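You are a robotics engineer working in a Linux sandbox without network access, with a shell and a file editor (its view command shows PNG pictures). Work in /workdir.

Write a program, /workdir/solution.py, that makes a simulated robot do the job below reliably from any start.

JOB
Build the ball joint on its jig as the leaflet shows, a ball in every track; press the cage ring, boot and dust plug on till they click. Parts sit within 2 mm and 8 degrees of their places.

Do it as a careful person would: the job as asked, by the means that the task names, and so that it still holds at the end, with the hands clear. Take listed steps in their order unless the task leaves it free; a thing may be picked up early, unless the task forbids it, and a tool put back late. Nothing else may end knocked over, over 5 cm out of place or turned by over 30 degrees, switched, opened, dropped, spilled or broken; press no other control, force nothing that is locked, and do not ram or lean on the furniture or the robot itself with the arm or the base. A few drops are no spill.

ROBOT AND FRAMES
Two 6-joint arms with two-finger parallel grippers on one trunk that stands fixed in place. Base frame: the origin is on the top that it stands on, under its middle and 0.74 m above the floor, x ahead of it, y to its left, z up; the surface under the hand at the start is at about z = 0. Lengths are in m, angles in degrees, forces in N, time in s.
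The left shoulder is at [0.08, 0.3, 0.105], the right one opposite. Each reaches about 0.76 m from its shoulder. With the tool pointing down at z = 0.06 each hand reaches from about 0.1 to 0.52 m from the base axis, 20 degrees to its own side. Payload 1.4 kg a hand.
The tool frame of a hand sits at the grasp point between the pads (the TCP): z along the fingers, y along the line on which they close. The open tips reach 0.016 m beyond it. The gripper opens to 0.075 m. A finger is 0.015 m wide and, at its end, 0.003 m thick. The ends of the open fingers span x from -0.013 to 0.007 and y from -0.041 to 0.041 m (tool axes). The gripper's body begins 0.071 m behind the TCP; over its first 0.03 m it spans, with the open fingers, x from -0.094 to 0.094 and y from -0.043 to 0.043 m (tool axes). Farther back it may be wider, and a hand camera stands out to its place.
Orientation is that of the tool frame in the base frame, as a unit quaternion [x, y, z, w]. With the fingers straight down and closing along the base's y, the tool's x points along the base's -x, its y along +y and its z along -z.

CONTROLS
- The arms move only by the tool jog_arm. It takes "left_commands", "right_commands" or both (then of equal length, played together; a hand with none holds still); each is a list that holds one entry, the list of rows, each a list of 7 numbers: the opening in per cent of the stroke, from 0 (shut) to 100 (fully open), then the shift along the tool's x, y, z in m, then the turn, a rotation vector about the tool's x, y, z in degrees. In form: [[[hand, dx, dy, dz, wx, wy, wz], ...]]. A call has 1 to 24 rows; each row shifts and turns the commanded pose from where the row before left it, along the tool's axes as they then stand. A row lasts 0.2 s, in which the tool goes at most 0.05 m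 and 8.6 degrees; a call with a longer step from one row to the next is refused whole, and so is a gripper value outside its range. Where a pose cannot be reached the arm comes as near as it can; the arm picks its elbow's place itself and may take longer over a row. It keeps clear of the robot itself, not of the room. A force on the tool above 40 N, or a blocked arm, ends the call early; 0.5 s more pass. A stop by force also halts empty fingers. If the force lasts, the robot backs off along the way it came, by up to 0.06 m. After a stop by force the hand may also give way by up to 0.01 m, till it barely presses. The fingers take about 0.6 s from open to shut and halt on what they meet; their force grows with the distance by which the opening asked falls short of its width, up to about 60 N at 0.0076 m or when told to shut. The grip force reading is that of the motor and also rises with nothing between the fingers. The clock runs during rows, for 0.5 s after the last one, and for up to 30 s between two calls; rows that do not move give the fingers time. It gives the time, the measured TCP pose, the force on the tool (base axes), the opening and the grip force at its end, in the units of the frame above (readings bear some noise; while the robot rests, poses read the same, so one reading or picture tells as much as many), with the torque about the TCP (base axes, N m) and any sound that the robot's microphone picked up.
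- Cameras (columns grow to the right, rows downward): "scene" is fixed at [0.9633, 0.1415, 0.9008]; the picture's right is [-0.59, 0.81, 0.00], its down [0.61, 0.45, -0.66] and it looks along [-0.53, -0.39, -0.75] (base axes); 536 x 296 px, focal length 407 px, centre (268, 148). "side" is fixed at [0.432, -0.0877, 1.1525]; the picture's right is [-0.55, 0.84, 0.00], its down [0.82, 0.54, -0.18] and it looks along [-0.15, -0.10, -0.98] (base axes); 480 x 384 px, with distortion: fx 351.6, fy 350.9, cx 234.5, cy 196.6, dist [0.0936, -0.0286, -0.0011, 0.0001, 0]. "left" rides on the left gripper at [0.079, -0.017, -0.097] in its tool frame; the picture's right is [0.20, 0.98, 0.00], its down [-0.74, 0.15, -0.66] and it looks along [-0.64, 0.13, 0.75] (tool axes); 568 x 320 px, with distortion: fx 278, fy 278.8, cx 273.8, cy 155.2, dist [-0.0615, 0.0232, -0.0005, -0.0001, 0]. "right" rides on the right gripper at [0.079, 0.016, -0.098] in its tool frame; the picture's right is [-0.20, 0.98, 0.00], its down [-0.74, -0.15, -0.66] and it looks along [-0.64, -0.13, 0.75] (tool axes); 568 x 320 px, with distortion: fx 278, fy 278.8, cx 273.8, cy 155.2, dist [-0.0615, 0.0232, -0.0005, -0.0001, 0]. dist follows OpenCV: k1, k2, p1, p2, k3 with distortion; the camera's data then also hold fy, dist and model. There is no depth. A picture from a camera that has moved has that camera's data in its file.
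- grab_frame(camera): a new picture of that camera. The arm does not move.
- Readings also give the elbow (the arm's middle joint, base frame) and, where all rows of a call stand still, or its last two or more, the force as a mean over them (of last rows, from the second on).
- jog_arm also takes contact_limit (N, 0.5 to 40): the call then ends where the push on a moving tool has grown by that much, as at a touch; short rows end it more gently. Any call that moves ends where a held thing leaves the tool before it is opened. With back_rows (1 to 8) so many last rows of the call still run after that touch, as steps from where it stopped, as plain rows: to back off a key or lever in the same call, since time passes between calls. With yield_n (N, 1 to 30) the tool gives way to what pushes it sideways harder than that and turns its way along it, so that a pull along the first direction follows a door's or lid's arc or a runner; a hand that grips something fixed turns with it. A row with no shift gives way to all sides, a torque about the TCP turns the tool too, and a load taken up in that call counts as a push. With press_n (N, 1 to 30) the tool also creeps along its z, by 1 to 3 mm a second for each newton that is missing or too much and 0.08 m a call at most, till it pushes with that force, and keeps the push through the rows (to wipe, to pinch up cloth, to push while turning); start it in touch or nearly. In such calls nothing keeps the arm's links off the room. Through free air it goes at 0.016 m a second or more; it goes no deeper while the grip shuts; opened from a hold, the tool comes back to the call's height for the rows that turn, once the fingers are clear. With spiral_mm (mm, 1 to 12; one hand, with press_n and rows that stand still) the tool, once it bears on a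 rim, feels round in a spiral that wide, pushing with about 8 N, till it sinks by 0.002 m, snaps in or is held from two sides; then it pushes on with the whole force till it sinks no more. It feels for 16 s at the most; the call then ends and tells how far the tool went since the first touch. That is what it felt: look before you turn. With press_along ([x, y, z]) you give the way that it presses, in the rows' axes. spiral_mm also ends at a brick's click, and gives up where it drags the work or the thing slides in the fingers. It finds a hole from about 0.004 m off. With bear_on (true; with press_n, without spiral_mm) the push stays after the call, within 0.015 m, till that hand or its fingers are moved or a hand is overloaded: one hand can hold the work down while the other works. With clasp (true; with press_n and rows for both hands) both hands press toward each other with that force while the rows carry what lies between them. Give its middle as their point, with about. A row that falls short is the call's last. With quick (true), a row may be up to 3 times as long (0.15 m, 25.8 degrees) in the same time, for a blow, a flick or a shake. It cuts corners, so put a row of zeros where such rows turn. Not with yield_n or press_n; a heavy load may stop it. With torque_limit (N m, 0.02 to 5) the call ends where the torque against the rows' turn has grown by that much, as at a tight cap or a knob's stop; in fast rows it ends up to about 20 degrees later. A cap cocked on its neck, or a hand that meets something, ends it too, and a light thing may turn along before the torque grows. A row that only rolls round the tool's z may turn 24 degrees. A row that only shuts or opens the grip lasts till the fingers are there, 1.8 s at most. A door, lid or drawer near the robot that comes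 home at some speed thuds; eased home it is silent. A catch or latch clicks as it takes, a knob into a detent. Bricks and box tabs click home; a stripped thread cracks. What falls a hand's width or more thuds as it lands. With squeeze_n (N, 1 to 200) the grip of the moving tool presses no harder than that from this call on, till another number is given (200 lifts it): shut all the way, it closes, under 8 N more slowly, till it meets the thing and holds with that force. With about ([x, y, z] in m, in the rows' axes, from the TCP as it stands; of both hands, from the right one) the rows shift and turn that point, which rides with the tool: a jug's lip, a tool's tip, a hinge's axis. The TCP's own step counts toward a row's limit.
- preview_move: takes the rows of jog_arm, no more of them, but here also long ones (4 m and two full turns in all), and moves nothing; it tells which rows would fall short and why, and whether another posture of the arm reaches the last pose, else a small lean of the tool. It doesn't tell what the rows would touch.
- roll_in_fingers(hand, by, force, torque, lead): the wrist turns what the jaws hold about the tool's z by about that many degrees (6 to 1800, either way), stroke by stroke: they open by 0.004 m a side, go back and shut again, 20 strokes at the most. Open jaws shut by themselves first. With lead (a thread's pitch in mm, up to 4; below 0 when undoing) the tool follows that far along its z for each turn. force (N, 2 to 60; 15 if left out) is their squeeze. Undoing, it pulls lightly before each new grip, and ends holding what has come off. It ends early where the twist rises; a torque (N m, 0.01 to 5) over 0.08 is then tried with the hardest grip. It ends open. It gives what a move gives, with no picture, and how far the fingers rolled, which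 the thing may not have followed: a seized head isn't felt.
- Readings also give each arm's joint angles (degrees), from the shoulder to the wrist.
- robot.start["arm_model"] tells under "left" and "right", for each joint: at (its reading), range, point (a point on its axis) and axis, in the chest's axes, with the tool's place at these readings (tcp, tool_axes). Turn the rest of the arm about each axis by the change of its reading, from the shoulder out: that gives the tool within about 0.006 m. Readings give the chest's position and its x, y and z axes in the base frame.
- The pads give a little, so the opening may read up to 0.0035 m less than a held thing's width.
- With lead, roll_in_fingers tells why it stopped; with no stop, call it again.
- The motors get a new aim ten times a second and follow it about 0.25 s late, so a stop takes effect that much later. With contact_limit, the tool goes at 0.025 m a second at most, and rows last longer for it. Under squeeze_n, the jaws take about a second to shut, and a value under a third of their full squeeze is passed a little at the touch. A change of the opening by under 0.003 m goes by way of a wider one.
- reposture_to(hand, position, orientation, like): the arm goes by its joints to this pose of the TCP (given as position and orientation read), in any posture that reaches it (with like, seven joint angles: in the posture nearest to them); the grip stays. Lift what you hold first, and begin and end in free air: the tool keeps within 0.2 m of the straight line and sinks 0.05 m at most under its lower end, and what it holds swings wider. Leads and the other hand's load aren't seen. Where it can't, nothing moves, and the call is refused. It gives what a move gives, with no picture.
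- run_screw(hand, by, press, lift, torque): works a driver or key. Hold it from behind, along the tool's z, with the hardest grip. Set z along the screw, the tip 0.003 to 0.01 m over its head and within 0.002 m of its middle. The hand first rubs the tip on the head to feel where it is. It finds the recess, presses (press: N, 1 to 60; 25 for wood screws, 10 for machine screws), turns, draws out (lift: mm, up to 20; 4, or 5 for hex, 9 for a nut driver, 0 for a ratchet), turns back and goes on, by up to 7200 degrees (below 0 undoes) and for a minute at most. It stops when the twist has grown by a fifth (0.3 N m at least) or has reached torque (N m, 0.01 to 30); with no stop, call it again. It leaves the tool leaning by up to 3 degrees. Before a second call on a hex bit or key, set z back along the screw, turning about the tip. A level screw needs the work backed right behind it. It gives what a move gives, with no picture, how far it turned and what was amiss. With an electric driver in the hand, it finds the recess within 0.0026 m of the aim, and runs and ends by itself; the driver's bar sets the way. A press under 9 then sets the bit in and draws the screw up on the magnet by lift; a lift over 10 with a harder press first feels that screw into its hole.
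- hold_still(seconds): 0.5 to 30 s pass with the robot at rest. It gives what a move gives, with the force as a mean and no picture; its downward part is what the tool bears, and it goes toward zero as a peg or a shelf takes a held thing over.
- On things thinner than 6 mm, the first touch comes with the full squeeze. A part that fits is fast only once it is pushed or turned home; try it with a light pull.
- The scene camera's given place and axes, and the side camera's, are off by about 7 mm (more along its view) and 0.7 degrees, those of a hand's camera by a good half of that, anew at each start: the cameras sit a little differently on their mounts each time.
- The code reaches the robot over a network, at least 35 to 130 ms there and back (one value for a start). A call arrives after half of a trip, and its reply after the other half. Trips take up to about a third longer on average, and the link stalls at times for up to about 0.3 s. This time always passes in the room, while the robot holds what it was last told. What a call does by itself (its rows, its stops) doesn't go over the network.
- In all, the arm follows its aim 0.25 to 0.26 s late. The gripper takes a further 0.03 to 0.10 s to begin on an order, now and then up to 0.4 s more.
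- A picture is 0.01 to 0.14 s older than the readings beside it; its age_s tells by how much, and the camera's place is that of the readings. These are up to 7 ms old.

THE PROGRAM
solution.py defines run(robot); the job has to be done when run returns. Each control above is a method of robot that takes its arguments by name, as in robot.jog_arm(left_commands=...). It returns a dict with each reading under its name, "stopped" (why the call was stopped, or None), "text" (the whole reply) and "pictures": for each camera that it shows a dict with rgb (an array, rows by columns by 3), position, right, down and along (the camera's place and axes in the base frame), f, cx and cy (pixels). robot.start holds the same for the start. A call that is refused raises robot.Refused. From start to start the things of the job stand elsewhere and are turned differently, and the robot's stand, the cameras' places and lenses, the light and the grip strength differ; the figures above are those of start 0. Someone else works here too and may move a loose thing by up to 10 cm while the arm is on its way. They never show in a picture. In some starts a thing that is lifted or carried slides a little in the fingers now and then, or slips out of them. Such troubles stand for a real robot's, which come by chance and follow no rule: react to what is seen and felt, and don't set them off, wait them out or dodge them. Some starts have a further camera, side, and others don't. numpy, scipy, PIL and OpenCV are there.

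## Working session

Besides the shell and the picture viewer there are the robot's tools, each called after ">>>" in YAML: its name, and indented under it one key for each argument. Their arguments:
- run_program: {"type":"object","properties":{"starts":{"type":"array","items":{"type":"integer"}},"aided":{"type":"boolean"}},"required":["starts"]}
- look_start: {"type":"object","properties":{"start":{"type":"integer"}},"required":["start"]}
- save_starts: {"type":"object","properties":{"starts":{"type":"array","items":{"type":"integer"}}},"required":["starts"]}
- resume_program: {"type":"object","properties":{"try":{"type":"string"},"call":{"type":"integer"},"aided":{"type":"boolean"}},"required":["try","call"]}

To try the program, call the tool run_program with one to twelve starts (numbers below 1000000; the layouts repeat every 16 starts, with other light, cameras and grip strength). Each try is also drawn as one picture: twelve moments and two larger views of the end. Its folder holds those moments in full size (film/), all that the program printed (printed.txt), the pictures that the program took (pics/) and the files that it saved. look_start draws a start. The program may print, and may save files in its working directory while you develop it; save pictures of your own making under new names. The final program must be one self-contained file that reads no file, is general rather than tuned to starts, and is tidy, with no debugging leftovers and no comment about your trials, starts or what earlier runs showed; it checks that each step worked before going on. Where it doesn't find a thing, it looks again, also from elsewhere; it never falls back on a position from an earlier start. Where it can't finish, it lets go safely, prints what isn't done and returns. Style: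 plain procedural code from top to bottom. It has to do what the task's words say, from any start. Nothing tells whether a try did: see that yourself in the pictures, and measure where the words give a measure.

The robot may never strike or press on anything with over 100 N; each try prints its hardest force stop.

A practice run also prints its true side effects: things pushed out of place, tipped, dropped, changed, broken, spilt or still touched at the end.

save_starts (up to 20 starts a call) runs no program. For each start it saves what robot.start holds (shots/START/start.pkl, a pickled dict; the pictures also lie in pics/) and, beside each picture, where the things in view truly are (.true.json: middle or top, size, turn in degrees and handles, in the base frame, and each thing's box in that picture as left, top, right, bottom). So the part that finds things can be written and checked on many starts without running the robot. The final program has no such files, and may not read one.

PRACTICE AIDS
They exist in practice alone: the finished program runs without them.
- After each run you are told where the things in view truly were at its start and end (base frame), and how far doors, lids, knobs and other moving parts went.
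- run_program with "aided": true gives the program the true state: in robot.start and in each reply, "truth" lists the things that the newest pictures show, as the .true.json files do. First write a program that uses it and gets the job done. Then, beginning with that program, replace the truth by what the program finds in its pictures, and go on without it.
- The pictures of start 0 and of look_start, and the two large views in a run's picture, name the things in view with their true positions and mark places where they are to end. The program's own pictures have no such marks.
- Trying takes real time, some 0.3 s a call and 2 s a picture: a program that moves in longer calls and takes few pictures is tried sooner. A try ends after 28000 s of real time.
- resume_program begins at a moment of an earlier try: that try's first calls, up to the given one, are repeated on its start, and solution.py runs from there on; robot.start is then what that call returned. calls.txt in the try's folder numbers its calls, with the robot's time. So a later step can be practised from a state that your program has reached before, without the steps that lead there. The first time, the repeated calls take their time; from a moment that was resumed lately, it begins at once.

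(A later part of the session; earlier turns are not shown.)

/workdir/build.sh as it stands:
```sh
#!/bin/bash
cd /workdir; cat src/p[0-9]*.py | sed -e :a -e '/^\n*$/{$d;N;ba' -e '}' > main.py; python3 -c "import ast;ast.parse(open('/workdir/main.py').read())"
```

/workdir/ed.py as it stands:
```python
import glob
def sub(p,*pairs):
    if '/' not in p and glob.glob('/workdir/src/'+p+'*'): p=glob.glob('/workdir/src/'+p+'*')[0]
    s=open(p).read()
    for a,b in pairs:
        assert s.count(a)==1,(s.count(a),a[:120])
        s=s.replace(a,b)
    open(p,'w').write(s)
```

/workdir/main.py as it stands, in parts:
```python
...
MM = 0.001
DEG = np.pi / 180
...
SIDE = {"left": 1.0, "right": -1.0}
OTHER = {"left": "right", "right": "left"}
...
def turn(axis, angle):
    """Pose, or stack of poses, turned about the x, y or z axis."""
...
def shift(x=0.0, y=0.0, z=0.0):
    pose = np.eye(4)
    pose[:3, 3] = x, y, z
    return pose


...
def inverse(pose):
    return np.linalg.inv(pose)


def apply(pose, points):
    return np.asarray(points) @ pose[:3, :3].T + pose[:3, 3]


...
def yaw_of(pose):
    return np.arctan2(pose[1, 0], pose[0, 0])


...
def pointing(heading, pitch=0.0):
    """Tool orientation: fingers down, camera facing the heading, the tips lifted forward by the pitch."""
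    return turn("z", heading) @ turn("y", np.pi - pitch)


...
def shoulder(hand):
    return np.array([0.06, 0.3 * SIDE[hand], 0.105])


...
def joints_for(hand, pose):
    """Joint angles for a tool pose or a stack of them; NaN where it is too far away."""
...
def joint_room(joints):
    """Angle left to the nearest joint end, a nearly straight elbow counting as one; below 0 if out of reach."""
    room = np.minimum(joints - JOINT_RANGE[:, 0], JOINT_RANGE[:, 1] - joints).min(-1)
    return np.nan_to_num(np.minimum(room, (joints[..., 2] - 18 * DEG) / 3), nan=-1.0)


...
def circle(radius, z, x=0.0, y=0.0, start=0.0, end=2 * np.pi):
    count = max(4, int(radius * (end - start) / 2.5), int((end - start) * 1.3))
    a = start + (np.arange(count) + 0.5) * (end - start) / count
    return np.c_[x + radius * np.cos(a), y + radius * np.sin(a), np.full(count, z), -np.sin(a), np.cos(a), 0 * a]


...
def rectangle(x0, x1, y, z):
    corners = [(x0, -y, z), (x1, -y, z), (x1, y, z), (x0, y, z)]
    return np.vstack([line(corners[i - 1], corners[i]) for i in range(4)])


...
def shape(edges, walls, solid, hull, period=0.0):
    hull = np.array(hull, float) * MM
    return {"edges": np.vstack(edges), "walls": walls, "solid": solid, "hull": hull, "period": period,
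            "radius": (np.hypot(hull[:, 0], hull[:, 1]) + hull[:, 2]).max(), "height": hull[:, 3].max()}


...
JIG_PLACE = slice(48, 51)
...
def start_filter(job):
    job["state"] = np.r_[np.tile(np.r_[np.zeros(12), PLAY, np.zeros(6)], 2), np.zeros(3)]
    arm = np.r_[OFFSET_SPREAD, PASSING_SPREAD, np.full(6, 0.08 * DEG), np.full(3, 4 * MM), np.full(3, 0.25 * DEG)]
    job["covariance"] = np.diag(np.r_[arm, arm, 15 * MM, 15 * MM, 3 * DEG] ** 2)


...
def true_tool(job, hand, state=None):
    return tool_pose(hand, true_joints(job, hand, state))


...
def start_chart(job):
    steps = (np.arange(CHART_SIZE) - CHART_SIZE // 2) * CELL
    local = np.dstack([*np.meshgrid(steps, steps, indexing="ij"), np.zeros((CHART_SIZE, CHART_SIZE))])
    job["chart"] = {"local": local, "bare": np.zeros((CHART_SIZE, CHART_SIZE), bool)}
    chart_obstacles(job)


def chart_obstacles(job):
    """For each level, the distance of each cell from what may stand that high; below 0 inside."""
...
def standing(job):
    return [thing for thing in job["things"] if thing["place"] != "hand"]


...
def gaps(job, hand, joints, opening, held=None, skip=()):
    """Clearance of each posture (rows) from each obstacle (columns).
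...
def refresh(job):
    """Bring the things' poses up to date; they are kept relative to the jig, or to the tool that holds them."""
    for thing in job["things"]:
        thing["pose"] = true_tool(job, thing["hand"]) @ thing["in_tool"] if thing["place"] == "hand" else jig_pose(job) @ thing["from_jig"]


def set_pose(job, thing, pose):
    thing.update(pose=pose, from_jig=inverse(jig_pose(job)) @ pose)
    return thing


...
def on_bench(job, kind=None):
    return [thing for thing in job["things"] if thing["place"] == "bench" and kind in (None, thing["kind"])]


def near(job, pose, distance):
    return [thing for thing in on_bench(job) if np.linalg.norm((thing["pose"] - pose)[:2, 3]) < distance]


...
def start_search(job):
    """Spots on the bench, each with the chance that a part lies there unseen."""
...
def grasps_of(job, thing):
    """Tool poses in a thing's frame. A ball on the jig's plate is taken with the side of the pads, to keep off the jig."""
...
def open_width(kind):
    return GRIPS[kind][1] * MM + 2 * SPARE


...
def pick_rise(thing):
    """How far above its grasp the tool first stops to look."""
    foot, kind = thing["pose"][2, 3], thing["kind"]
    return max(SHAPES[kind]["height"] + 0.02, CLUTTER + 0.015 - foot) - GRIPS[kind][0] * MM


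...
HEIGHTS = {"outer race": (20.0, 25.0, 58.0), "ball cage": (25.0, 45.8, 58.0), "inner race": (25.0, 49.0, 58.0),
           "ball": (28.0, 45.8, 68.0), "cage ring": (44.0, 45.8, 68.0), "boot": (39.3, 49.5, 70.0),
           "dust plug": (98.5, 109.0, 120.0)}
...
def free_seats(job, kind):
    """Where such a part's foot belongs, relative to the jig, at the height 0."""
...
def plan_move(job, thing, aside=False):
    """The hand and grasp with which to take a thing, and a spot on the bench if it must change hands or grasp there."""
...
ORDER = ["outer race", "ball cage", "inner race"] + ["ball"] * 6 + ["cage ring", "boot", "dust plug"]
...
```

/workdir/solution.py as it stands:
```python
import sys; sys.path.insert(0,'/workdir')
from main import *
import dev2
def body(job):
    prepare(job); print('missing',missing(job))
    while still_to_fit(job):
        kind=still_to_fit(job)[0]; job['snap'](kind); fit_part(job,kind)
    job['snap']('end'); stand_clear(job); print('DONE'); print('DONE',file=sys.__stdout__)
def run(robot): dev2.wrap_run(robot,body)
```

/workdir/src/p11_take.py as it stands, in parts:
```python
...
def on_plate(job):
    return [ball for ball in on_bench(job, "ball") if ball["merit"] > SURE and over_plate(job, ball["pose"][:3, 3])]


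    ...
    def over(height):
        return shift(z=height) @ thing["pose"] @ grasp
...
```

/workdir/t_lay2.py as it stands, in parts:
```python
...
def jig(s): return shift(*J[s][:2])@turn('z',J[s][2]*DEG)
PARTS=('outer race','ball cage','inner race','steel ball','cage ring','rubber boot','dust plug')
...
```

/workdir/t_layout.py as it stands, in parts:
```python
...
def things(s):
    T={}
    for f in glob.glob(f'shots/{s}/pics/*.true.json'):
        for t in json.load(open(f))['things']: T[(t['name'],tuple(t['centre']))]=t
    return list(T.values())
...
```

```bash
cd /workdir; cat > /tmp/e.py <<'EOF'
from ed import sub
sub('p11',('''def feel_for_foot(job, hand, ball):''','''def dead_band(job, hand):
    """How far above or below its aim the joints' friction may leave the tool."""
    return np.linalg.norm((true_tool(job, hand)[:3, 3] - shoulder(hand))[:2]) * 0.8 * DEG


def feel_for_foot(job, hand, ball):'''),
('''    start = true_tool(job, hand)
    step = max(4 * MM, np.linalg.norm((start[:3, 3] - shoulder(hand))[:2]) * 0.8 * DEG)
''','''    start, step = true_tool(job, hand), max(4 * MM, dead_band(job, hand))
'''),
('''- over(hover))[2, 3]) > 6 * MM:''','''- over(hover))[2, 3]) > max(6 * MM, dead_band(job, hand) + MM):'''))
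EOF
PYTHONPATH=. python3 /tmp/e.py; ./build.sh; cat t_lay2.py; cat t_plan.py; cat t_layout.py | head -30
```

```text
from t_layout import *
from main import *
J={0:(.330,-.017,90),1:(.292,-.175,45),4:(.221,-.104,45),14:(.2215,-.175,45),3:(.174,.221,135),2:(.283,.271,0),6:(.283,.17,0),10:(.283,.07,0)}
for a,b in ((8,0),(15,0),(5,2),(7,2),(9,6),(11,6),(13,6),(12,10)): J[a]=J[b]
def jig(s): return shift(*J[s][:2])@turn('z',J[s][2]*DEG)
PARTS=('outer race','ball cage','inner race','steel ball','cage ring','rubber boot','dust plug')
def dist(t,p):
    if t['name'] in PARTS: return np.linalg.norm(p-t['centre'][:2])-t['size'][0]/2
    l=abs(apply(turn('z',-t['yaw']*DEG),np.r_[p-t['centre'][:2],0])[:2])-np.array(t['size'][:2])/2
    return np.linalg.norm(np.maximum(l,0))+min(l.max(),0)
if __name__=='__main__':
  for s in range(16):
    T=things(s); P=jig(s); print(s,'jig r L %.2f R %.2f'%tuple(np.linalg.norm((P[:3,3]-shoulder(h))[:2]) for h in SIDE),end=' | ')
    for t in T:
        if t['name'] in PARTS:
            p=np.array(t['centre'][:2]); g=min((dist(u,p)-t['size'][0]/2,u['name']) for u in T if u is not t)
            l=apply(inverse(P),np.array(t['centre']))/MM; r=[np.linalg.norm(p-shoulder(h)[:2]) for h in SIDE]
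            if g[0]<.012 or min(r)>.45 or min(r)<.13 or t['name']=='steel ball' and (t['centre'][2]>.01 or abs(l[:2]).max()<80): print('%s(%.0f,%.0f,z%.0f) r%.2f/%.2f gap%.0f:%s;'%(t['name'].split()[-1],*l,*r,g[0]/MM,g[1].split()[-1]),end=' ')
    print()
from t_lay2 import *
import time,sys
NAME={'steel ball':'ball','rubber boot':'boot'}
def fake(s):
    job={'things':[{'kind':'jig','place':'jig','from_jig':np.eye(4)}],'dice':np.random.default_rng(1)}; start_filter(job); P=jig(s); job['state'][JIG_PLACE]=P[0,3],P[1,3],yaw_of(P)
    for h in SIDE: job[h]=dict(joints=joints_for(h,shift(.4,.3*SIDE[h],.12)@pointing(0)),slack=np.zeros(6),opening=.075,held=None)
    refresh(job); start_chart(job); start_search(job); T=things(s); pts=apply(P,job['chart']['local']); bare=np.ones(pts.shape[:2],bool)
    for t in T:
        if t['name'] in PARTS: job['things'].append(set_pose(job,{'kind':NAME.get(t['name'],t['name']),'place':'bench','merit':1},shift(*t['centre'][:2],.01*(t['name']=='steel ball' and t['centre'][2]>.01))@turn('z',(t['yaw']+30)*DEG)))
        else:
            l=apply(inverse(shift(*t['centre'][:2])@turn('z',t['yaw']*DEG)),pts); bare&=~(abs(l[...,:2])<np.array(t['size'][:2])/2+.004).all(2)
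            if t['name']=='leaflet': bare&=~((abs(l[...,0])<t['size'][0]/2)&(job['chart']['local'][...,0]>apply(inverse(P),np.array(t['centre']))[0]))
    job['chart']['bare']=bare; chart_obstacles(job); return job
if __name__=='__main__':
  for s in range(16):
    job=fake(s); h=min(SIDE,key=lambda h:np.linalg.norm(jig(s)[:3,3]-shoulder(h))); job[h]['calibrated']=True; t0=time.time(); print(s,h,end=': ')
    for kind in ['outer race','ball cage','inner race']+['ball']*6+['cage ring','boot','dust plug']:
        c=sorted(on_bench(job,kind),key=lambda t:np.linalg.norm(t['pose'][:3,3]-shoulder(h)))
        if not c: continue
        t=c[0]
        try:
            hand,g,spot=plan_move(job,t,list(SIDE)); print('%s %s%.0f%s'%(kind[:1]+kind.split()[-1][:2],hand[0],-np.arcsin(g[2,0])/DEG,'' if spot is None else 'RELAY'),end=' ')
            job[hand].update(calibrated=True,parked=False); job[OTHER[hand]]['parked']=True
        except Trouble as e: print('FAIL',kind,end=' ')
        t.update(place='jig',from_jig=free_seats(job,kind)[0]@shift(z=HEIGHTS[kind][0]*MM)); refresh(job)
    print('%.1fs'%(time.time()-t0),flush=True)
import json,glob,numpy as np,cv2
JIG={0:(.33,-.015,90),8:(.33,-.015,90),15:(.33,-.015,90),1:(.285,-.165,45),4:(.22,-.107,45),14:(.225,-.166,45),3:(.165,.225,135),2:(.28,.272,0),5:(.28,.272,0),7:(.28,.272,0),6:(.28,.17,0),9:(.28,.17,0),11:(.28,.17,0),13:(.28,.17,0),10:(.28,.075,0),12:(.28,.075,0)}
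def things(s):
    T={}
    for f in glob.glob(f'shots/{s}/pics/*.true.json'):
        for t in json.load(open(f))['things']: T[(t['name'],tuple(t['centre']))]=t
    return list(T.values())
if __name__=='__main__':
    ims=[];names={}
    for s in range(16):
        im=np.full((300,330,3),255,'uint8'); P=lambda x,y:(int(165-y*220),int(225-x*220))
        for y in (.3,-.3):
            cv2.circle(im,P(.06,y),10,(0,0,0),-1); cv2.circle(im,P(.06,y),101,(200,200,200),1); cv2.line(im,P(.06,y),P(.4,y),(120,120,120),3)
        cv2.circle(im,P(0,0),11,(0,0,0),1)
        x,y,a=JIG[s]; a=np.radians(a); cv2.circle(im,P(x,y),14,(0,0,255),2); u=np.array([np.cos(a),np.sin(a)]); v=np.array([-u[1],u[0]])
        for d in (.17,.5): cv2.line(im,P(*(np.array([x,y])+d*u-v)),P(*(np.array([x,y])+d*u+v)),(150,150,255),1)
        for t in things(s):
            c=np.array(t['centre'][:2]); b=np.radians(t['yaw']); R=np.array([[np.cos(b),-np.sin(b)],[np.sin(b),np.cos(b)]])
            part=t['name'] in('outer race','ball cage','inner race','steel ball','cage ring','rubber boot','dust plug')
            if part: cv2.circle(im,P(*c),max(2,int(t['size'][0]*110)),(255,0,0) if t['name']!='rubber boot' else (200,130,0),-1)
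            else:
                names.setdefault(t['name'],set()).add(tuple(t['foot_top_z']))
                q=np.array([P(*(c+R@(np.array(k)*t['size'][:2])/2)) for k in ((1,1),(1,-1),(-1,-1),(-1,1))])
                cv2.polylines(im,[q],True,(0,160,0) if t['foot_top_z'][1]<.06 else (160,0,160),1 if t['foot_top_z'][1]<.06 else 2)
        cv2.putText(im,str(s),(5,295),0,.6,(0,0,0),2); cv2.rectangle(im,(0,0),(329,299),(0,0,0),1); ims.append(im)
    cv2.imwrite('tmp/m1.png',np.vstack([np.hstack(ims[i:i+4]) for i in range(0,16,4)])[...,::-1]); print(names)
```

```bash
cd /workdir; sed -n 1,195p src/p08_jig.py
```

```text
# ---------------------------------------------------------------- finding the jig

NEARLY_SHUT = 0.003
JIG_FLOOR = spread(0.15, 0.12)


def bird_view(view, image, corner, size, z, cell):
    """An image of the view as seen from above at the height z; rows run along x, columns along y."""
    x, y = np.meshgrid(corner[0] + np.arange(size[0]) * cell, corner[1] + np.arange(size[1]) * cell, indexing="ij")
    return sample(image, project(view, np.dstack([x, y, np.full(x.shape, z)])))


def peaks(scores, count, apart):
    """Cells of the highest local maxima."""
    cells = np.argwhere((scores == ndimage.maximum_filter(scores, apart)) & (scores > 0))
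    return cells[np.argsort(-scores[tuple(cells.T)])[:count]]


def blue_plates(views):
    """Poses, up to a quarter turn, at which the views show something like the jig's blue plate; best first."""
    corner, cell, seen = np.array([-0.3, -0.7]), 0.004, 0
    for view in views:
        red, green, blue = cv2.split(view["rgb"].astype(np.float32))
        seen = seen + bird_view(view, np.float32((blue > 1.35 * red) & (blue > 1.1 * green) & (blue > 45)), corner, (300, 350), 0.01, cell)
    x, y = np.meshgrid(*[np.arange(-28, 29) * cell] * 2, indexing="ij")
    angles, scores = np.arange(0, 90, 5) * DEG, []
    for a in angles:
        edge = np.maximum(abs(x * np.cos(a) + y * np.sin(a)), abs(y * np.cos(a) - x * np.sin(a)))
        plate, middle, round_it = (edge < 0.059) & (np.hypot(x, y) > 0.043), np.hypot(x, y) < 0.03, (edge > 0.064) & (edge < 0.085)
        scores.append(cv2.filter2D(seen, -1, np.float32(plate / plate.sum() - 0.7 * middle / middle.sum() - round_it / round_it.sum())))
    best, which = np.max(scores, 0), np.argmax(scores, 0)
    poses = [shift(*(corner + found * cell)) @ turn("z", angles[which[tuple(found)]])
             for found in peaks(best, 4, 61) if best[tuple(found)] > 0.12]
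    return [pose for pose in poses if min(np.linalg.norm(pose[:3, 3] - shoulder(hand)) for hand in SIDE) < 0.6]


def label_contrast(view, pose):
    """How much less blue the plate is where its label belongs than on the opposite side."""
    strip = np.array([(x, y, 10) for x in (-52, -50, -48) for y in range(-26, 27, 4)]) * MM
    shares = []
    for points in (apply(pose, strip), apply(pose, strip * [-1, 1, 1])):
        points = points[in_sight(view, points, [{"kind": "jig", "pose": pose}])]
        red, _, blue = sample(view["rgb"], project(view, points)).astype(float).T
        shares.append(np.mean(blue > 1.35 * red + 8) if len(points) > 8 else 0.5)
    return shares[1] - shares[0]


def refresh(job):
    """Bring the things' poses up to date; they are kept relative to the jig, or to the tool that holds them."""
    for thing in job["things"]:
        thing["pose"] = true_tool(job, thing["hand"]) @ thing["in_tool"] if thing["place"] == "hand" else jig_pose(job) @ thing["from_jig"]


def set_pose(job, thing, pose):
    thing.update(pose=pose, from_jig=inverse(jig_pose(job)) @ pose)
    return thing


def sightings(job, hand, postures, points):
    """Which points each posture's camera has in its picture beside the shut fingers, their distances and steepness."""
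    cameras = tool_pose(hand, postures) @ mount(job, hand)
    offsets = points - cameras[:, None, :3, 3]
    lens = job[hand]["lens"]
    pixels = project(lens, offsets @ cameras[:, :3, :3])
    distances = np.linalg.norm(offsets, axis=2)
    seen = in_picture(lens, pixels, 16) & (sample(lens["blind"], pixels, cv2.INTER_NEAREST) == 0)
    return seen, distances, -offsets[..., 2] / distances


def go_to_best(job, hand, postures, merits, tries=25):
    """Move to the best of the postures that is free, is not behind the trunk and can be reached."""
    merits = merits * (postures[:, 0] < 100 * DEG)
    ranked = postures[np.argsort(-merits)[:np.sum(merits > 0)]]
    batches = (ranked[first:first + 60] for first in range(0, len(ranked), 60))
    free = (goal for batch in batches for goal in batch[gaps(job, hand, batch, job[hand]["opening"], job[hand]["held"]).min(1) > MARGIN])
    return any(travel(job, hand, goal, effort=20) for goal in islice(free, tries))


def jig_merits(job, hand, postures, pose):
    """How well each posture shows a jig at this pose."""
    marks = np.array([(x, y, 10) for x in (-62, 0, 62) for y in (-62, 0, 62)] + [(0, 0, 50)]) * MM
    seen, distances, steepness = sightings(job, hand, postures, apply(pose, marks))
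    return seen.mean(1) ** 4 * np.minimum(steepness[:, 4], 0.8) / np.maximum(distances[:, 4], 0.2)


def check_jig(job, hand, view=None, variants=None):
    """Correct the readings by the jig, with what is mounted on it, in a picture."""
    view = look(job, hand) if view is None else view
    refresh(job)
    jig, relative = job["things"][0], seen_by(job, hand, lambda state: jig_pose(job, state))
    mounted = [thing for thing in job["things"][1:] if thing["place"] == "jig"]
    others = [thing for thing in job["things"] if thing["place"] != "jig"]
    fit = locate(view, jig, uncertainty(job, relative) + JIG_FLOOR, others, mounted, variants)
    note(job, "jig", view, fit)
    if fit is None or fit["points"] < 25 or fit["score"] < (0.5 if fit["points"] >= 60 else 0.6):
        return False
    learn(job, view, fit, relative, JIG_FLOOR)
    refresh(job)
    return True


def recognise_jig(job, hand):
    """Look for the jig in a new picture of this hand and take its place into the filter."""
    view, best = look(job, hand), (0.0, None)
    for rough in blue_plates([view]):
        for quarter in turn("z", np.arange(2) * np.pi / 2):
            fit = locate(view, {"kind": "jig", "pose": rough @ quarter}, spread((5, 5, 10), (3, 3, 4)), variants=list(turn("z", np.arange(-6, 7, 3) * DEG)))
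            if fit is not None and fit["score"] > 0.58 and fit["points"] > 200:
                contrast = label_contrast(view, fit["pose"])
                note(job, "recognise %.2f" % contrast, view, fit)
                if abs(contrast) > 0.3 and fit["score"] + abs(contrast) > best[0]:
                    best = fit["score"] + abs(contrast), fit["pose"] @ turn("z", np.pi * (contrast < 0))
    if best[1] is None:
        return False
    job["state"][JIG_PLACE] = best[1][0, 3], best[1][1, 3], yaw_of(best[1])
    job["things"] = [{"kind": "jig", "place": "jig", "from_jig": np.eye(4)}]
    return check_jig(job, hand, view, list(turn("z", np.arange(-4, 5, 2) * DEG)))


def wake(job, hand):
    """Get an arm ready for use: find its camera's mount and shut the fingers, so that they hide little."""
    arm = job[hand]
    if "bank" in arm:
        return
    set_grip(job, hand, STROKE)
    if not any(learn_mount(job, hand) for _ in range(2)):
        print("the %s camera did not find its fingers; going on with its nominal place" % hand)
    set_grip(job, hand, NEARLY_SHUT)
    view = look(job, hand)
    arm["lens"] = dict(view, camera=np.eye(4), blind=cv2.dilate(np.uint8(view["fingers"]), np.ones((15, 15))))
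    arm["bank"] = posture_bank(job, hand)
    arm["novelty"] = np.ones(len(arm["bank"]))


def tucked_postures(job, hand):
    """Postures drawn in toward the shoulder along the arm's present bearing, which are safe before anything is known."""
    now = true_tool(job, hand)[:3, 3]
    bearing, poses = np.arctan2(*(now - shoulder(hand))[1::-1]), []
    for radius in (0.14, 0.17, 0.2, 0.24):
        for heading in np.arange(-110, 111, 10) * DEG:
            for pitch in np.arange(-30, 21, 10) * DEG:
                place = shoulder(hand)[:2] + radius * np.array([np.cos(bearing), np.sin(bearing)])
                poses.append(shift(*place, 0.16) @ pointing(bearing + heading, pitch))
    postures = joints_for(hand, np.array(poses))
    return postures[(joint_room(postures) > 5 * DEG) & (postures[:, 1] > -35 * DEG)]


def find_jig(job):
    """Find the jig roughly with the fixed cameras, then closely with a hand; else look all round with both."""
    robot = job["robot"]
    fixed = [name for name in robot.start["pictures"] if name not in SIDE]
    pictures = [robot.start["pictures"][name] for name in fixed]
    for attempt in range(3):
        places = blue_plates([make_view(picture) for picture in pictures])
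        if attempt:
            places += [shift(x, y) for x, y in ((0.3, 0.0), (0.28, 0.25), (0.28, -0.25), (0.45, 0.12), (0.45, -0.12))]
        for place in places:
            hands = sorted(SIDE, key=lambda hand: np.linalg.norm(place[:3, 3] - shoulder(hand)))
            for hand in hands[:1 + min(attempt, 1)]:
                wake(job, hand)
                postures = tucked_postures(job, hand)
                merits = jig_merits(job, hand, postures, place) * job["dice"].uniform(1, 1 + attempt, len(postures))
                if go_to_best(job, hand, postures, merits + 1e-6) and recognise_jig(job, hand):
                    return hand
        pictures = [robot.grab_frame(camera=name)["pictures"][name] for name in fixed]
    raise Trouble("the jig was not found")


def posture_distances(postures, joints):
    return np.linalg.norm((postures - joints) * [1, 1, 1, 1, 1, 0.6], axis=1)


def calibrate(job, hand, count=5):
    """Look at the jig from postures that differ much, till the arm's errors are known; gives the views."""
    wake(job, hand)
    arm, views, looked_from = job[hand], [], []
    for _ in range(2 * count):
        novelty = np.ones(len(arm["bank"]))
        for earlier in looked_from:
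            novelty = np.minimum(novelty, posture_distances(arm["bank"], earlier) / 1.5)
        if not go_to_best(job, hand, arm["bank"], novelty * np.sqrt(jig_merits(job, hand, arm["bank"], jig_pose(job)))):
            break
        looked_from.append(true_joints(job, hand))
        view = look(job, hand)
        if check_jig(job, hand, view, list(turn("z", np.arange(-6, 7, 3) * DEG)) if len(views) < 2 else None):
            views.append((view, inverse(jig_pose(job))))
        if len(views) == count:
            break
    if len(views) < 2:
        raise Trouble("the %s camera could not make out the jig" % hand)
    arm["calibrated"] = True
    return [dict(view, camera=jig_pose(job) @ to_jig @ view["camera"], tool=jig_pose(job) @ to_jig @ view["tool"]) for view, to_jig in views]


def jig_views(job, hand):
```

```bash
cd /workdir; cat > t_dist.py <<'EOF'
from t_lay2 import *
import cv2
W=1100; im=np.full((640,W,3),255,'uint8'); P=lambda x,y:(int(W/2-y*1000),int(300-x*1000))
cv2.rectangle(im,P(-.056,-.062),P(.056,.062),(200,0,0),1)
col={'steel ball':(0,0,0),'outer race':(255,0,0),'ball cage':(0,160,255),'inner race':(160,160,0),'cage ring':(0,200,200),'rubber boot':(0,130,0),'dust plug':(0,0,255)}
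R={k:[] for k in PARTS}
for s in range(16):
    J_=jig(s); T=things(s)
    for h in SIDE: cv2.drawMarker(im,P(*apply(inverse(J_),shoulder(h))[:2]),(180,0,180),cv2.MARKER_TILTED_CROSS,10)
    for t in T:
        l=apply(inverse(J_),np.array(t['centre']))
        if t['name'] in PARTS:
            cv2.circle(im,P(*l[:2]),max(3,int(t['size'][0]*200)),col[t['name']],-1 if t['name']=='steel ball' else 2); cv2.putText(im,str(s),P(l[0],l[1]-.008),0,.33,(90,90,90),1)
            R[t['name']].append(min(np.linalg.norm((t['centre']-shoulder(h))[:2]) for h in SIDE))
        elif abs(l[1])<.6:
            b=np.radians(t['yaw'])-yaw_of(J_); Q=np.array([[np.cos(b),-np.sin(b)],[np.sin(b),np.cos(b)]])
            cv2.polylines(im,[np.array([P(*(l[:2]+Q@(np.array(k)*t['size'][:2])/2)) for k in ((1,1),(1,-1),(-1,-1),(-1,1))])],True,(200,200,200),1)
cv2.imwrite('tmp/m1.png',im)
for k,v in R.items(): print(k,np.sort(np.round(v,2))[[0,1,2,len(v)//2,-4,-3,-2,-1]])
print([ (t['size']) for t in things(12) if t['name']=='ball holder'])
EOF
python3 t_dist.py
```

```text
outer race [0.16 0.19 0.22 0.26 0.3  0.33 0.33 0.42]
ball cage [0.13 0.21 0.21 0.3  0.36 0.37 0.39 0.45]
inner race [0.16 0.17 0.18 0.32 0.39 0.44 0.47 0.49]
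steel ball [0.09 0.13 0.13 0.33 0.6  0.61 0.62 0.64]
cage ring [0.11 0.17 0.18 0.34 0.37 0.4  0.42 0.45]
rubber boot [0.13 0.18 0.22 0.43 0.47 0.49 0.52 0.53]
dust plug [0.11 0.11 0.12 0.26 0.31 0.31 0.36 0.39]
[]
```

View /workdir/tmp/m1.png

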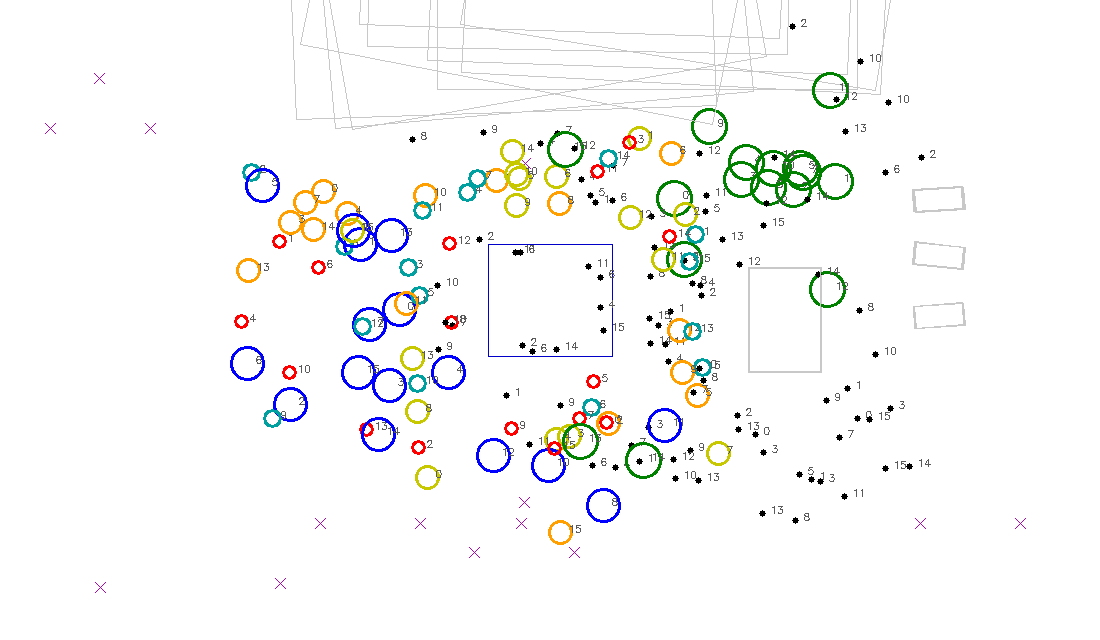

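```bash
cd /workdir; cat > t_fuzz.py <<'EOF'
"""random layouts like the known ones: is there a plan for every part?"""
from t_lay2 import *
import time,sys,pickle
NAME={'steel ball':'ball','rubber boot':'boot'}
OBS={k:[] for k in PARTS}; LEAF=[]; FIX=[]
for s in range(16):
    for t in things(s):
        l=apply(inverse(jig(s)),np.array(t['centre'])); y=t['yaw']*DEG-yaw_of(jig(s))
        if t['name'] in PARTS: OBS[t['name']].append(l[:2])
        elif t['name']=='leaflet' and abs(l[1])<.45: LEAF.append((t['name'],l[:2],y,t['size']))
        elif t['name']!='leaflet' and all(np.linalg.norm(l[:2]-f[1])>.02 for f in FIX) and np.linalg.norm(l[:2])<.8: FIX.append((t['name'],l[:2],y,t['size']))
RAD={'outer race':.04,'ball cage':.028,'inner race':.023,'steel ball':.0075,'cage ring':.028,'rubber boot':.044,'dust plug':.015}
def box(f,p):
    l=abs(apply(turn('z',-f[2]),np.r_[p-f[1],0])[:2])-np.array(f[3][:2])/2; return np.linalg.norm(np.maximum(l,0))+min(l.max(),0)
def layout(rng):
    P=jig(rng.integers(16)); inv=inverse(P); clutter=FIX+[LEAF[rng.integers(len(LEAF))]]; parts=[]
    sh=[apply(inv,shoulder(h))[:2] for h in SIDE]
    for k in ['rubber boot','outer race','ball cage','inner race','cage ring','dust plug']+['steel ball']*6:
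        while True:
            p=OBS[k][rng.integers(len(OBS[k]))]+rng.normal(0,.035,2); r=min(np.linalg.norm(p-s) for s in sh); z=0
            if r>(.645 if k=='steel ball' else .54) or r<.08+RAD[k] or np.linalg.norm(p-inv[:2,3])<.085+RAD[k] or p[0]<-.24: continue
            d=box(('',np.zeros(2),0,(.112,.124)),p)
            if k=='steel ball' and d<-.005 and np.linalg.norm(p)>.049 and np.linalg.norm(abs(p)-[.045,.0515])>.013: z=.01
            elif d<RAD[k]+(.003 if k=='steel ball' else .015): continue
            if any(box(f,p)<RAD[k]+.02 for f in clutter) or any(np.linalg.norm(p-q)<RAD[k]+RAD[n]+.025 for n,q,_ in parts): continue
            parts.append((k,p,z)); break
    return P,clutter,parts
def fake(P,clutter,parts,rng):
    job={'things':[{'kind':'jig','place':'jig','from_jig':np.eye(4)}],'dice':np.random.default_rng(1)}; start_filter(job); job['state'][JIG_PLACE]=P[0,3],P[1,3],yaw_of(P)
    for h in SIDE: job[h]=dict(joints=joints_for(h,shift(.4,.3*SIDE[h],.12)@pointing(0)),slack=np.zeros(6),opening=.075,held=None,parked=False,barred=np.full((1,6),9.))
    refresh(job); start_chart(job); start_search(job); pts=job['chart']['local']; bare=np.ones(pts.shape[:2],bool)
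    for k,p,z in parts: job['things'].append(set_pose(job,{'kind':NAME.get(k,k),'place':'bench','merit':1},P@shift(*p,z)@turn('z',rng.uniform(0,6))))
    for n,c,y,size in clutter:
        l=apply(inverse(shift(*c)@turn('z',y)),pts); bare&=~(abs(l[...,:2])<np.array(size[:2])/2+.004).all(2)
        if n=='leaflet': bare&=~((abs(l[...,0])<size[0]/2)&(pts[...,0]>c[0]))
    job['chart']['bare']=bare; chart_obstacles(job); return job
def trial(seed):
    rng=np.random.default_rng(seed); P,clutter,parts=layout(rng); job=fake(P,clutter,parts,rng); out=[]
    h=min(SIDE,key=lambda h:np.linalg.norm(P[:3,3]-shoulder(h))); job[h]['calibrated']=True
    def tell(what,t): out.append('%s %s jig(%.0f,%.0f,%.0f) r%.2f/%.2f pole%.2f'%(what,t['kind'],*t['from_jig'][:3,3]/MM,*[np.linalg.norm((t['pose'][:3,3]-shoulder(h))[:2]) for h in SIDE],np.linalg.norm(t['pose'][:2,3])))
    for t in on_plate(job):
        plan=plan_move(job,t,True)
        if plan is None: tell('NOASIDE',t)
        else: set_pose(job,t,plan[2])
    for kind in ORDER:
        for t in sorted(on_bench(job,kind),key=lambda t:np.linalg.norm(t['from_jig'][:2,3])):
            plan=plan_move(job,t)
            if plan: break
        if plan is None: tell('FAIL',t)
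        else:
            if plan[2] is not None: tell('RELAY',t)
            job[plan[0]].update(calibrated=True,parked=False); job[OTHER[plan[0]]]['parked']=True
        t.update(place='jig',from_jig=free_seats(job,kind)[0]@shift(z=HEIGHTS[kind][0]*MM)); refresh(job); chart_obstacles(job)
    if out: print(seed,'stand(%.2f,%.2f,%.0f)'%(*P[:2,3],yaw_of(P)/DEG),' | '.join(out),flush=True)
if __name__=='__main__':
    t0=time.time()
    for seed in range(int(sys.argv[1]),int(sys.argv[2])): trial(seed)
    print('%.0f s'%(time.time()-t0))
EOF
export OMP_NUM_THREADS=1 OPENBLAS_NUM_THREADS=1; (timeout 500 python3 t_fuzz.py 0 30 > tmp/fz0.txt 2>&1 &) ; timeout 500 python3 t_fuzz.py 30 60 > tmp/fz1.txt 2>&1; sleep 15; cat tmp/fz0.txt tmp/fz1.txt
```

```text
27 stand(0.33,-0.02,90) FAIL ball jig(91,-319,0) r0.63/0.70 pole0.65
225 s
55 stand(0.33,-0.02,90) FAIL ball jig(173,-282,0) r0.57/0.72 pole0.63
223 s
```

```bash
cd /workdir; cat > t_fuzz2.py <<'EOF'
from t_fuzz import *
np.set_printoptions(precision=0,suppress=True,linewidth=200)
for a in sys.argv[1:]:
    seed,x,y=map(int,a.split(','))
    rng=np.random.default_rng(seed); P,clutter,parts=layout(rng); job=fake(P,clutter,parts,rng)
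    t=min(on_bench(job),key=lambda t:np.linalg.norm(t['from_jig'][:2,3]/MM-[x,y])); print(seed,t['kind'],'leaflet',clutter[-1][1]/MM,clutter[-1][2]/DEG,clutter[-1][3])
    print(' near:',[(u['kind'],(u['from_jig'][:2,3]/MM).round()) for u in near(job,t['pose'],.16) if u is not t])
    for h in SIDE:
        G=t['pose']@grasps_of(job,t); F=G.reshape(-1,4,4); J=joints_for(h,np.array([shift(z=pick_rise(t)*p)@F for p in (0,.3,1)])); room=joint_room(J).min(0); ok=room>3*DEG
        print(' ',h,'reach ok',ok.sum(),'best room',room.max()/DEG,'at bottom',(joint_room(J[0])>3*DEG).sum())
        if ok.any():
            g=np.array([gaps(job,h,l[ok],open_width(t['kind']),skip=[t]) for l in J]).min(0); names=['clutter','high','arm','leaflet','wall','bench','pole','self','bases','barred']+[u['kind'] for u in standing(job) if u is not t]
            for i in np.argsort(-g[:,3:].min(1))[:3]: print('    pitch %.0f'%(np.arccos(-F[ok][i,2,2])/DEG),[(names[k],round(g[i,k]/MM)) for k in np.argsort(g[i])[:4]])
EOF
python3 t_fuzz2.py 27,91,-319 55,173,-282
```

```text
27 ball leaflet [310.  25.] -101.0 [0.42, 0.193, 0.265]
 near: [('boot', array([ 155., -230.])), ('ball', array([ -50., -302.]))]
  left reach ok 4 best room 10.235340707718684 at bottom 8
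    pitch 45 [('high', -64), ('leaflet', -10), ('boot', 11), ('bench', 14)]
    pitch 45 [('high', -64), ('leaflet', -11), ('boot', 3), ('bench', 14)]
    pitch 45 [('high', -64), ('leaflet', -17), ('boot', -11), ('clutter', 12)]
  right reach ok 0 best room -57.29577951308232 at bottom 0
55 ball leaflet [302.   7.] -80.0 [0.42, 0.193, 0.265]
 near: [('ball', array([  90., -160.]))]
  left reach ok 27 best room 20.147860313105348 at bottom 39
    pitch 45 [('high', -38), ('leaflet', -29), ('ball', 3), ('bench', 14)]
    pitch 40 [('high', -38), ('leaflet', -31), ('ball', 13), ('bench', 14)]
    pitch 35 [('high', -38), ('leaflet', -33), ('bench', 14), ('clutter', 43)]
  right reach ok 0 best room -57.29577951308232 at bottom 0
```

```bash
cd /workdir && ls && cat build.sh && cat mkfinal.py && wc -l src/*.py
```

```text
__pycache__
balls.py
build.sh
dev.py
dev2.py
ed.py
ex_lib.py
ex_vis.py
final.py
fit_arm.py
fit_fing.py
fit_fing0.py
fit_jig.py
fit_jig2.py
fit_parts.py
kin0.py
lg.py
lint.py
main.py
mkfinal.py
montage.py
pics
runs
seatstat.py
shots
show.py
showb.py
slips.py
sm.py
solution.py
src
start0
t_ball0.py
t_ball1.py
t_ball2.py
t_ball3.py
t_ball4.py
t_ball5.py
t_ball6.py
t_bare.py
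t_blue.py
t_bundle0.py
t_bundle0b.py
t_bundle1.py
t_bundle2.py
t_calib.py
t_chart.py
t_collect.py
t_data.py
t_dbg.py
t_dist.py
t_fall0.py
t_fall1.py
t_fine0.py
t_fine1.py
t_fine2.py
t_fine3.py
t_fine4.py
t_fine5.py
t_fine6.py
t_fine7.py
t_fine8.py
t_fuzz.py
t_fuzz2.py
t_gauge.py
t_gauge2.py
t_grip.py
t_label.py
t_lay2.py
t_layout.py
t_mem.py
t_parts.py
t_parts2.py
t_perch0.py
t_plan.py
t_pocket0.py
t_pocket1.py
t_pocket2.py
t_pocket3.py
t_probe.py
t_probe2.py
t_rec.py
t_shape.py
t_shape_boot.py
t_shape_inner.py
t_shape_rest.py
t_slide.py
t_stiff.py
t_views.py
tmp
#!/bin/bash
cd /workdir; cat src/p[0-9]*.py | sed -e :a -e '/^\n*$/{$d;N;ba' -e '}' > main.py; python3 -c "import ast;ast.parse(open('/workdir/main.py').read())"
"""main.py without the development notes -> solution.py"""
import re,ast,subprocess
subprocess.run(['./build.sh'],cwd='/workdir')
s=open('/workdir/main.py').read()
s=re.sub(r'\ndef note\(job, what, view, fit\):\n(?:    .*\n|\n(?=    ))+\n\n','\n',s)
s=re.sub(r'(?m)^ *note\(job, .*\n','',s)
assert not re.search(r'\bnote\(',s)
ast.parse(s)
open('/workdir/solution.py','w').write(s)
print(len(s.splitlines()),'lines')
   103 src/p01_head.py
    82 src/p02_kin.py
   161 src/p03_shapes.py
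   247 src/p04_vision.py
   128 src/p05_calib.py
   168 src/p06_motion.py
   174 src/p07_plan.py
   212 src/p08_jig.py
   391 src/p09_survey.py
   165 src/p10_grasp.py
   251 src/p11_take.py
   293 src/p12_place.py
   123 src/p13_job.py
  2498 total
```

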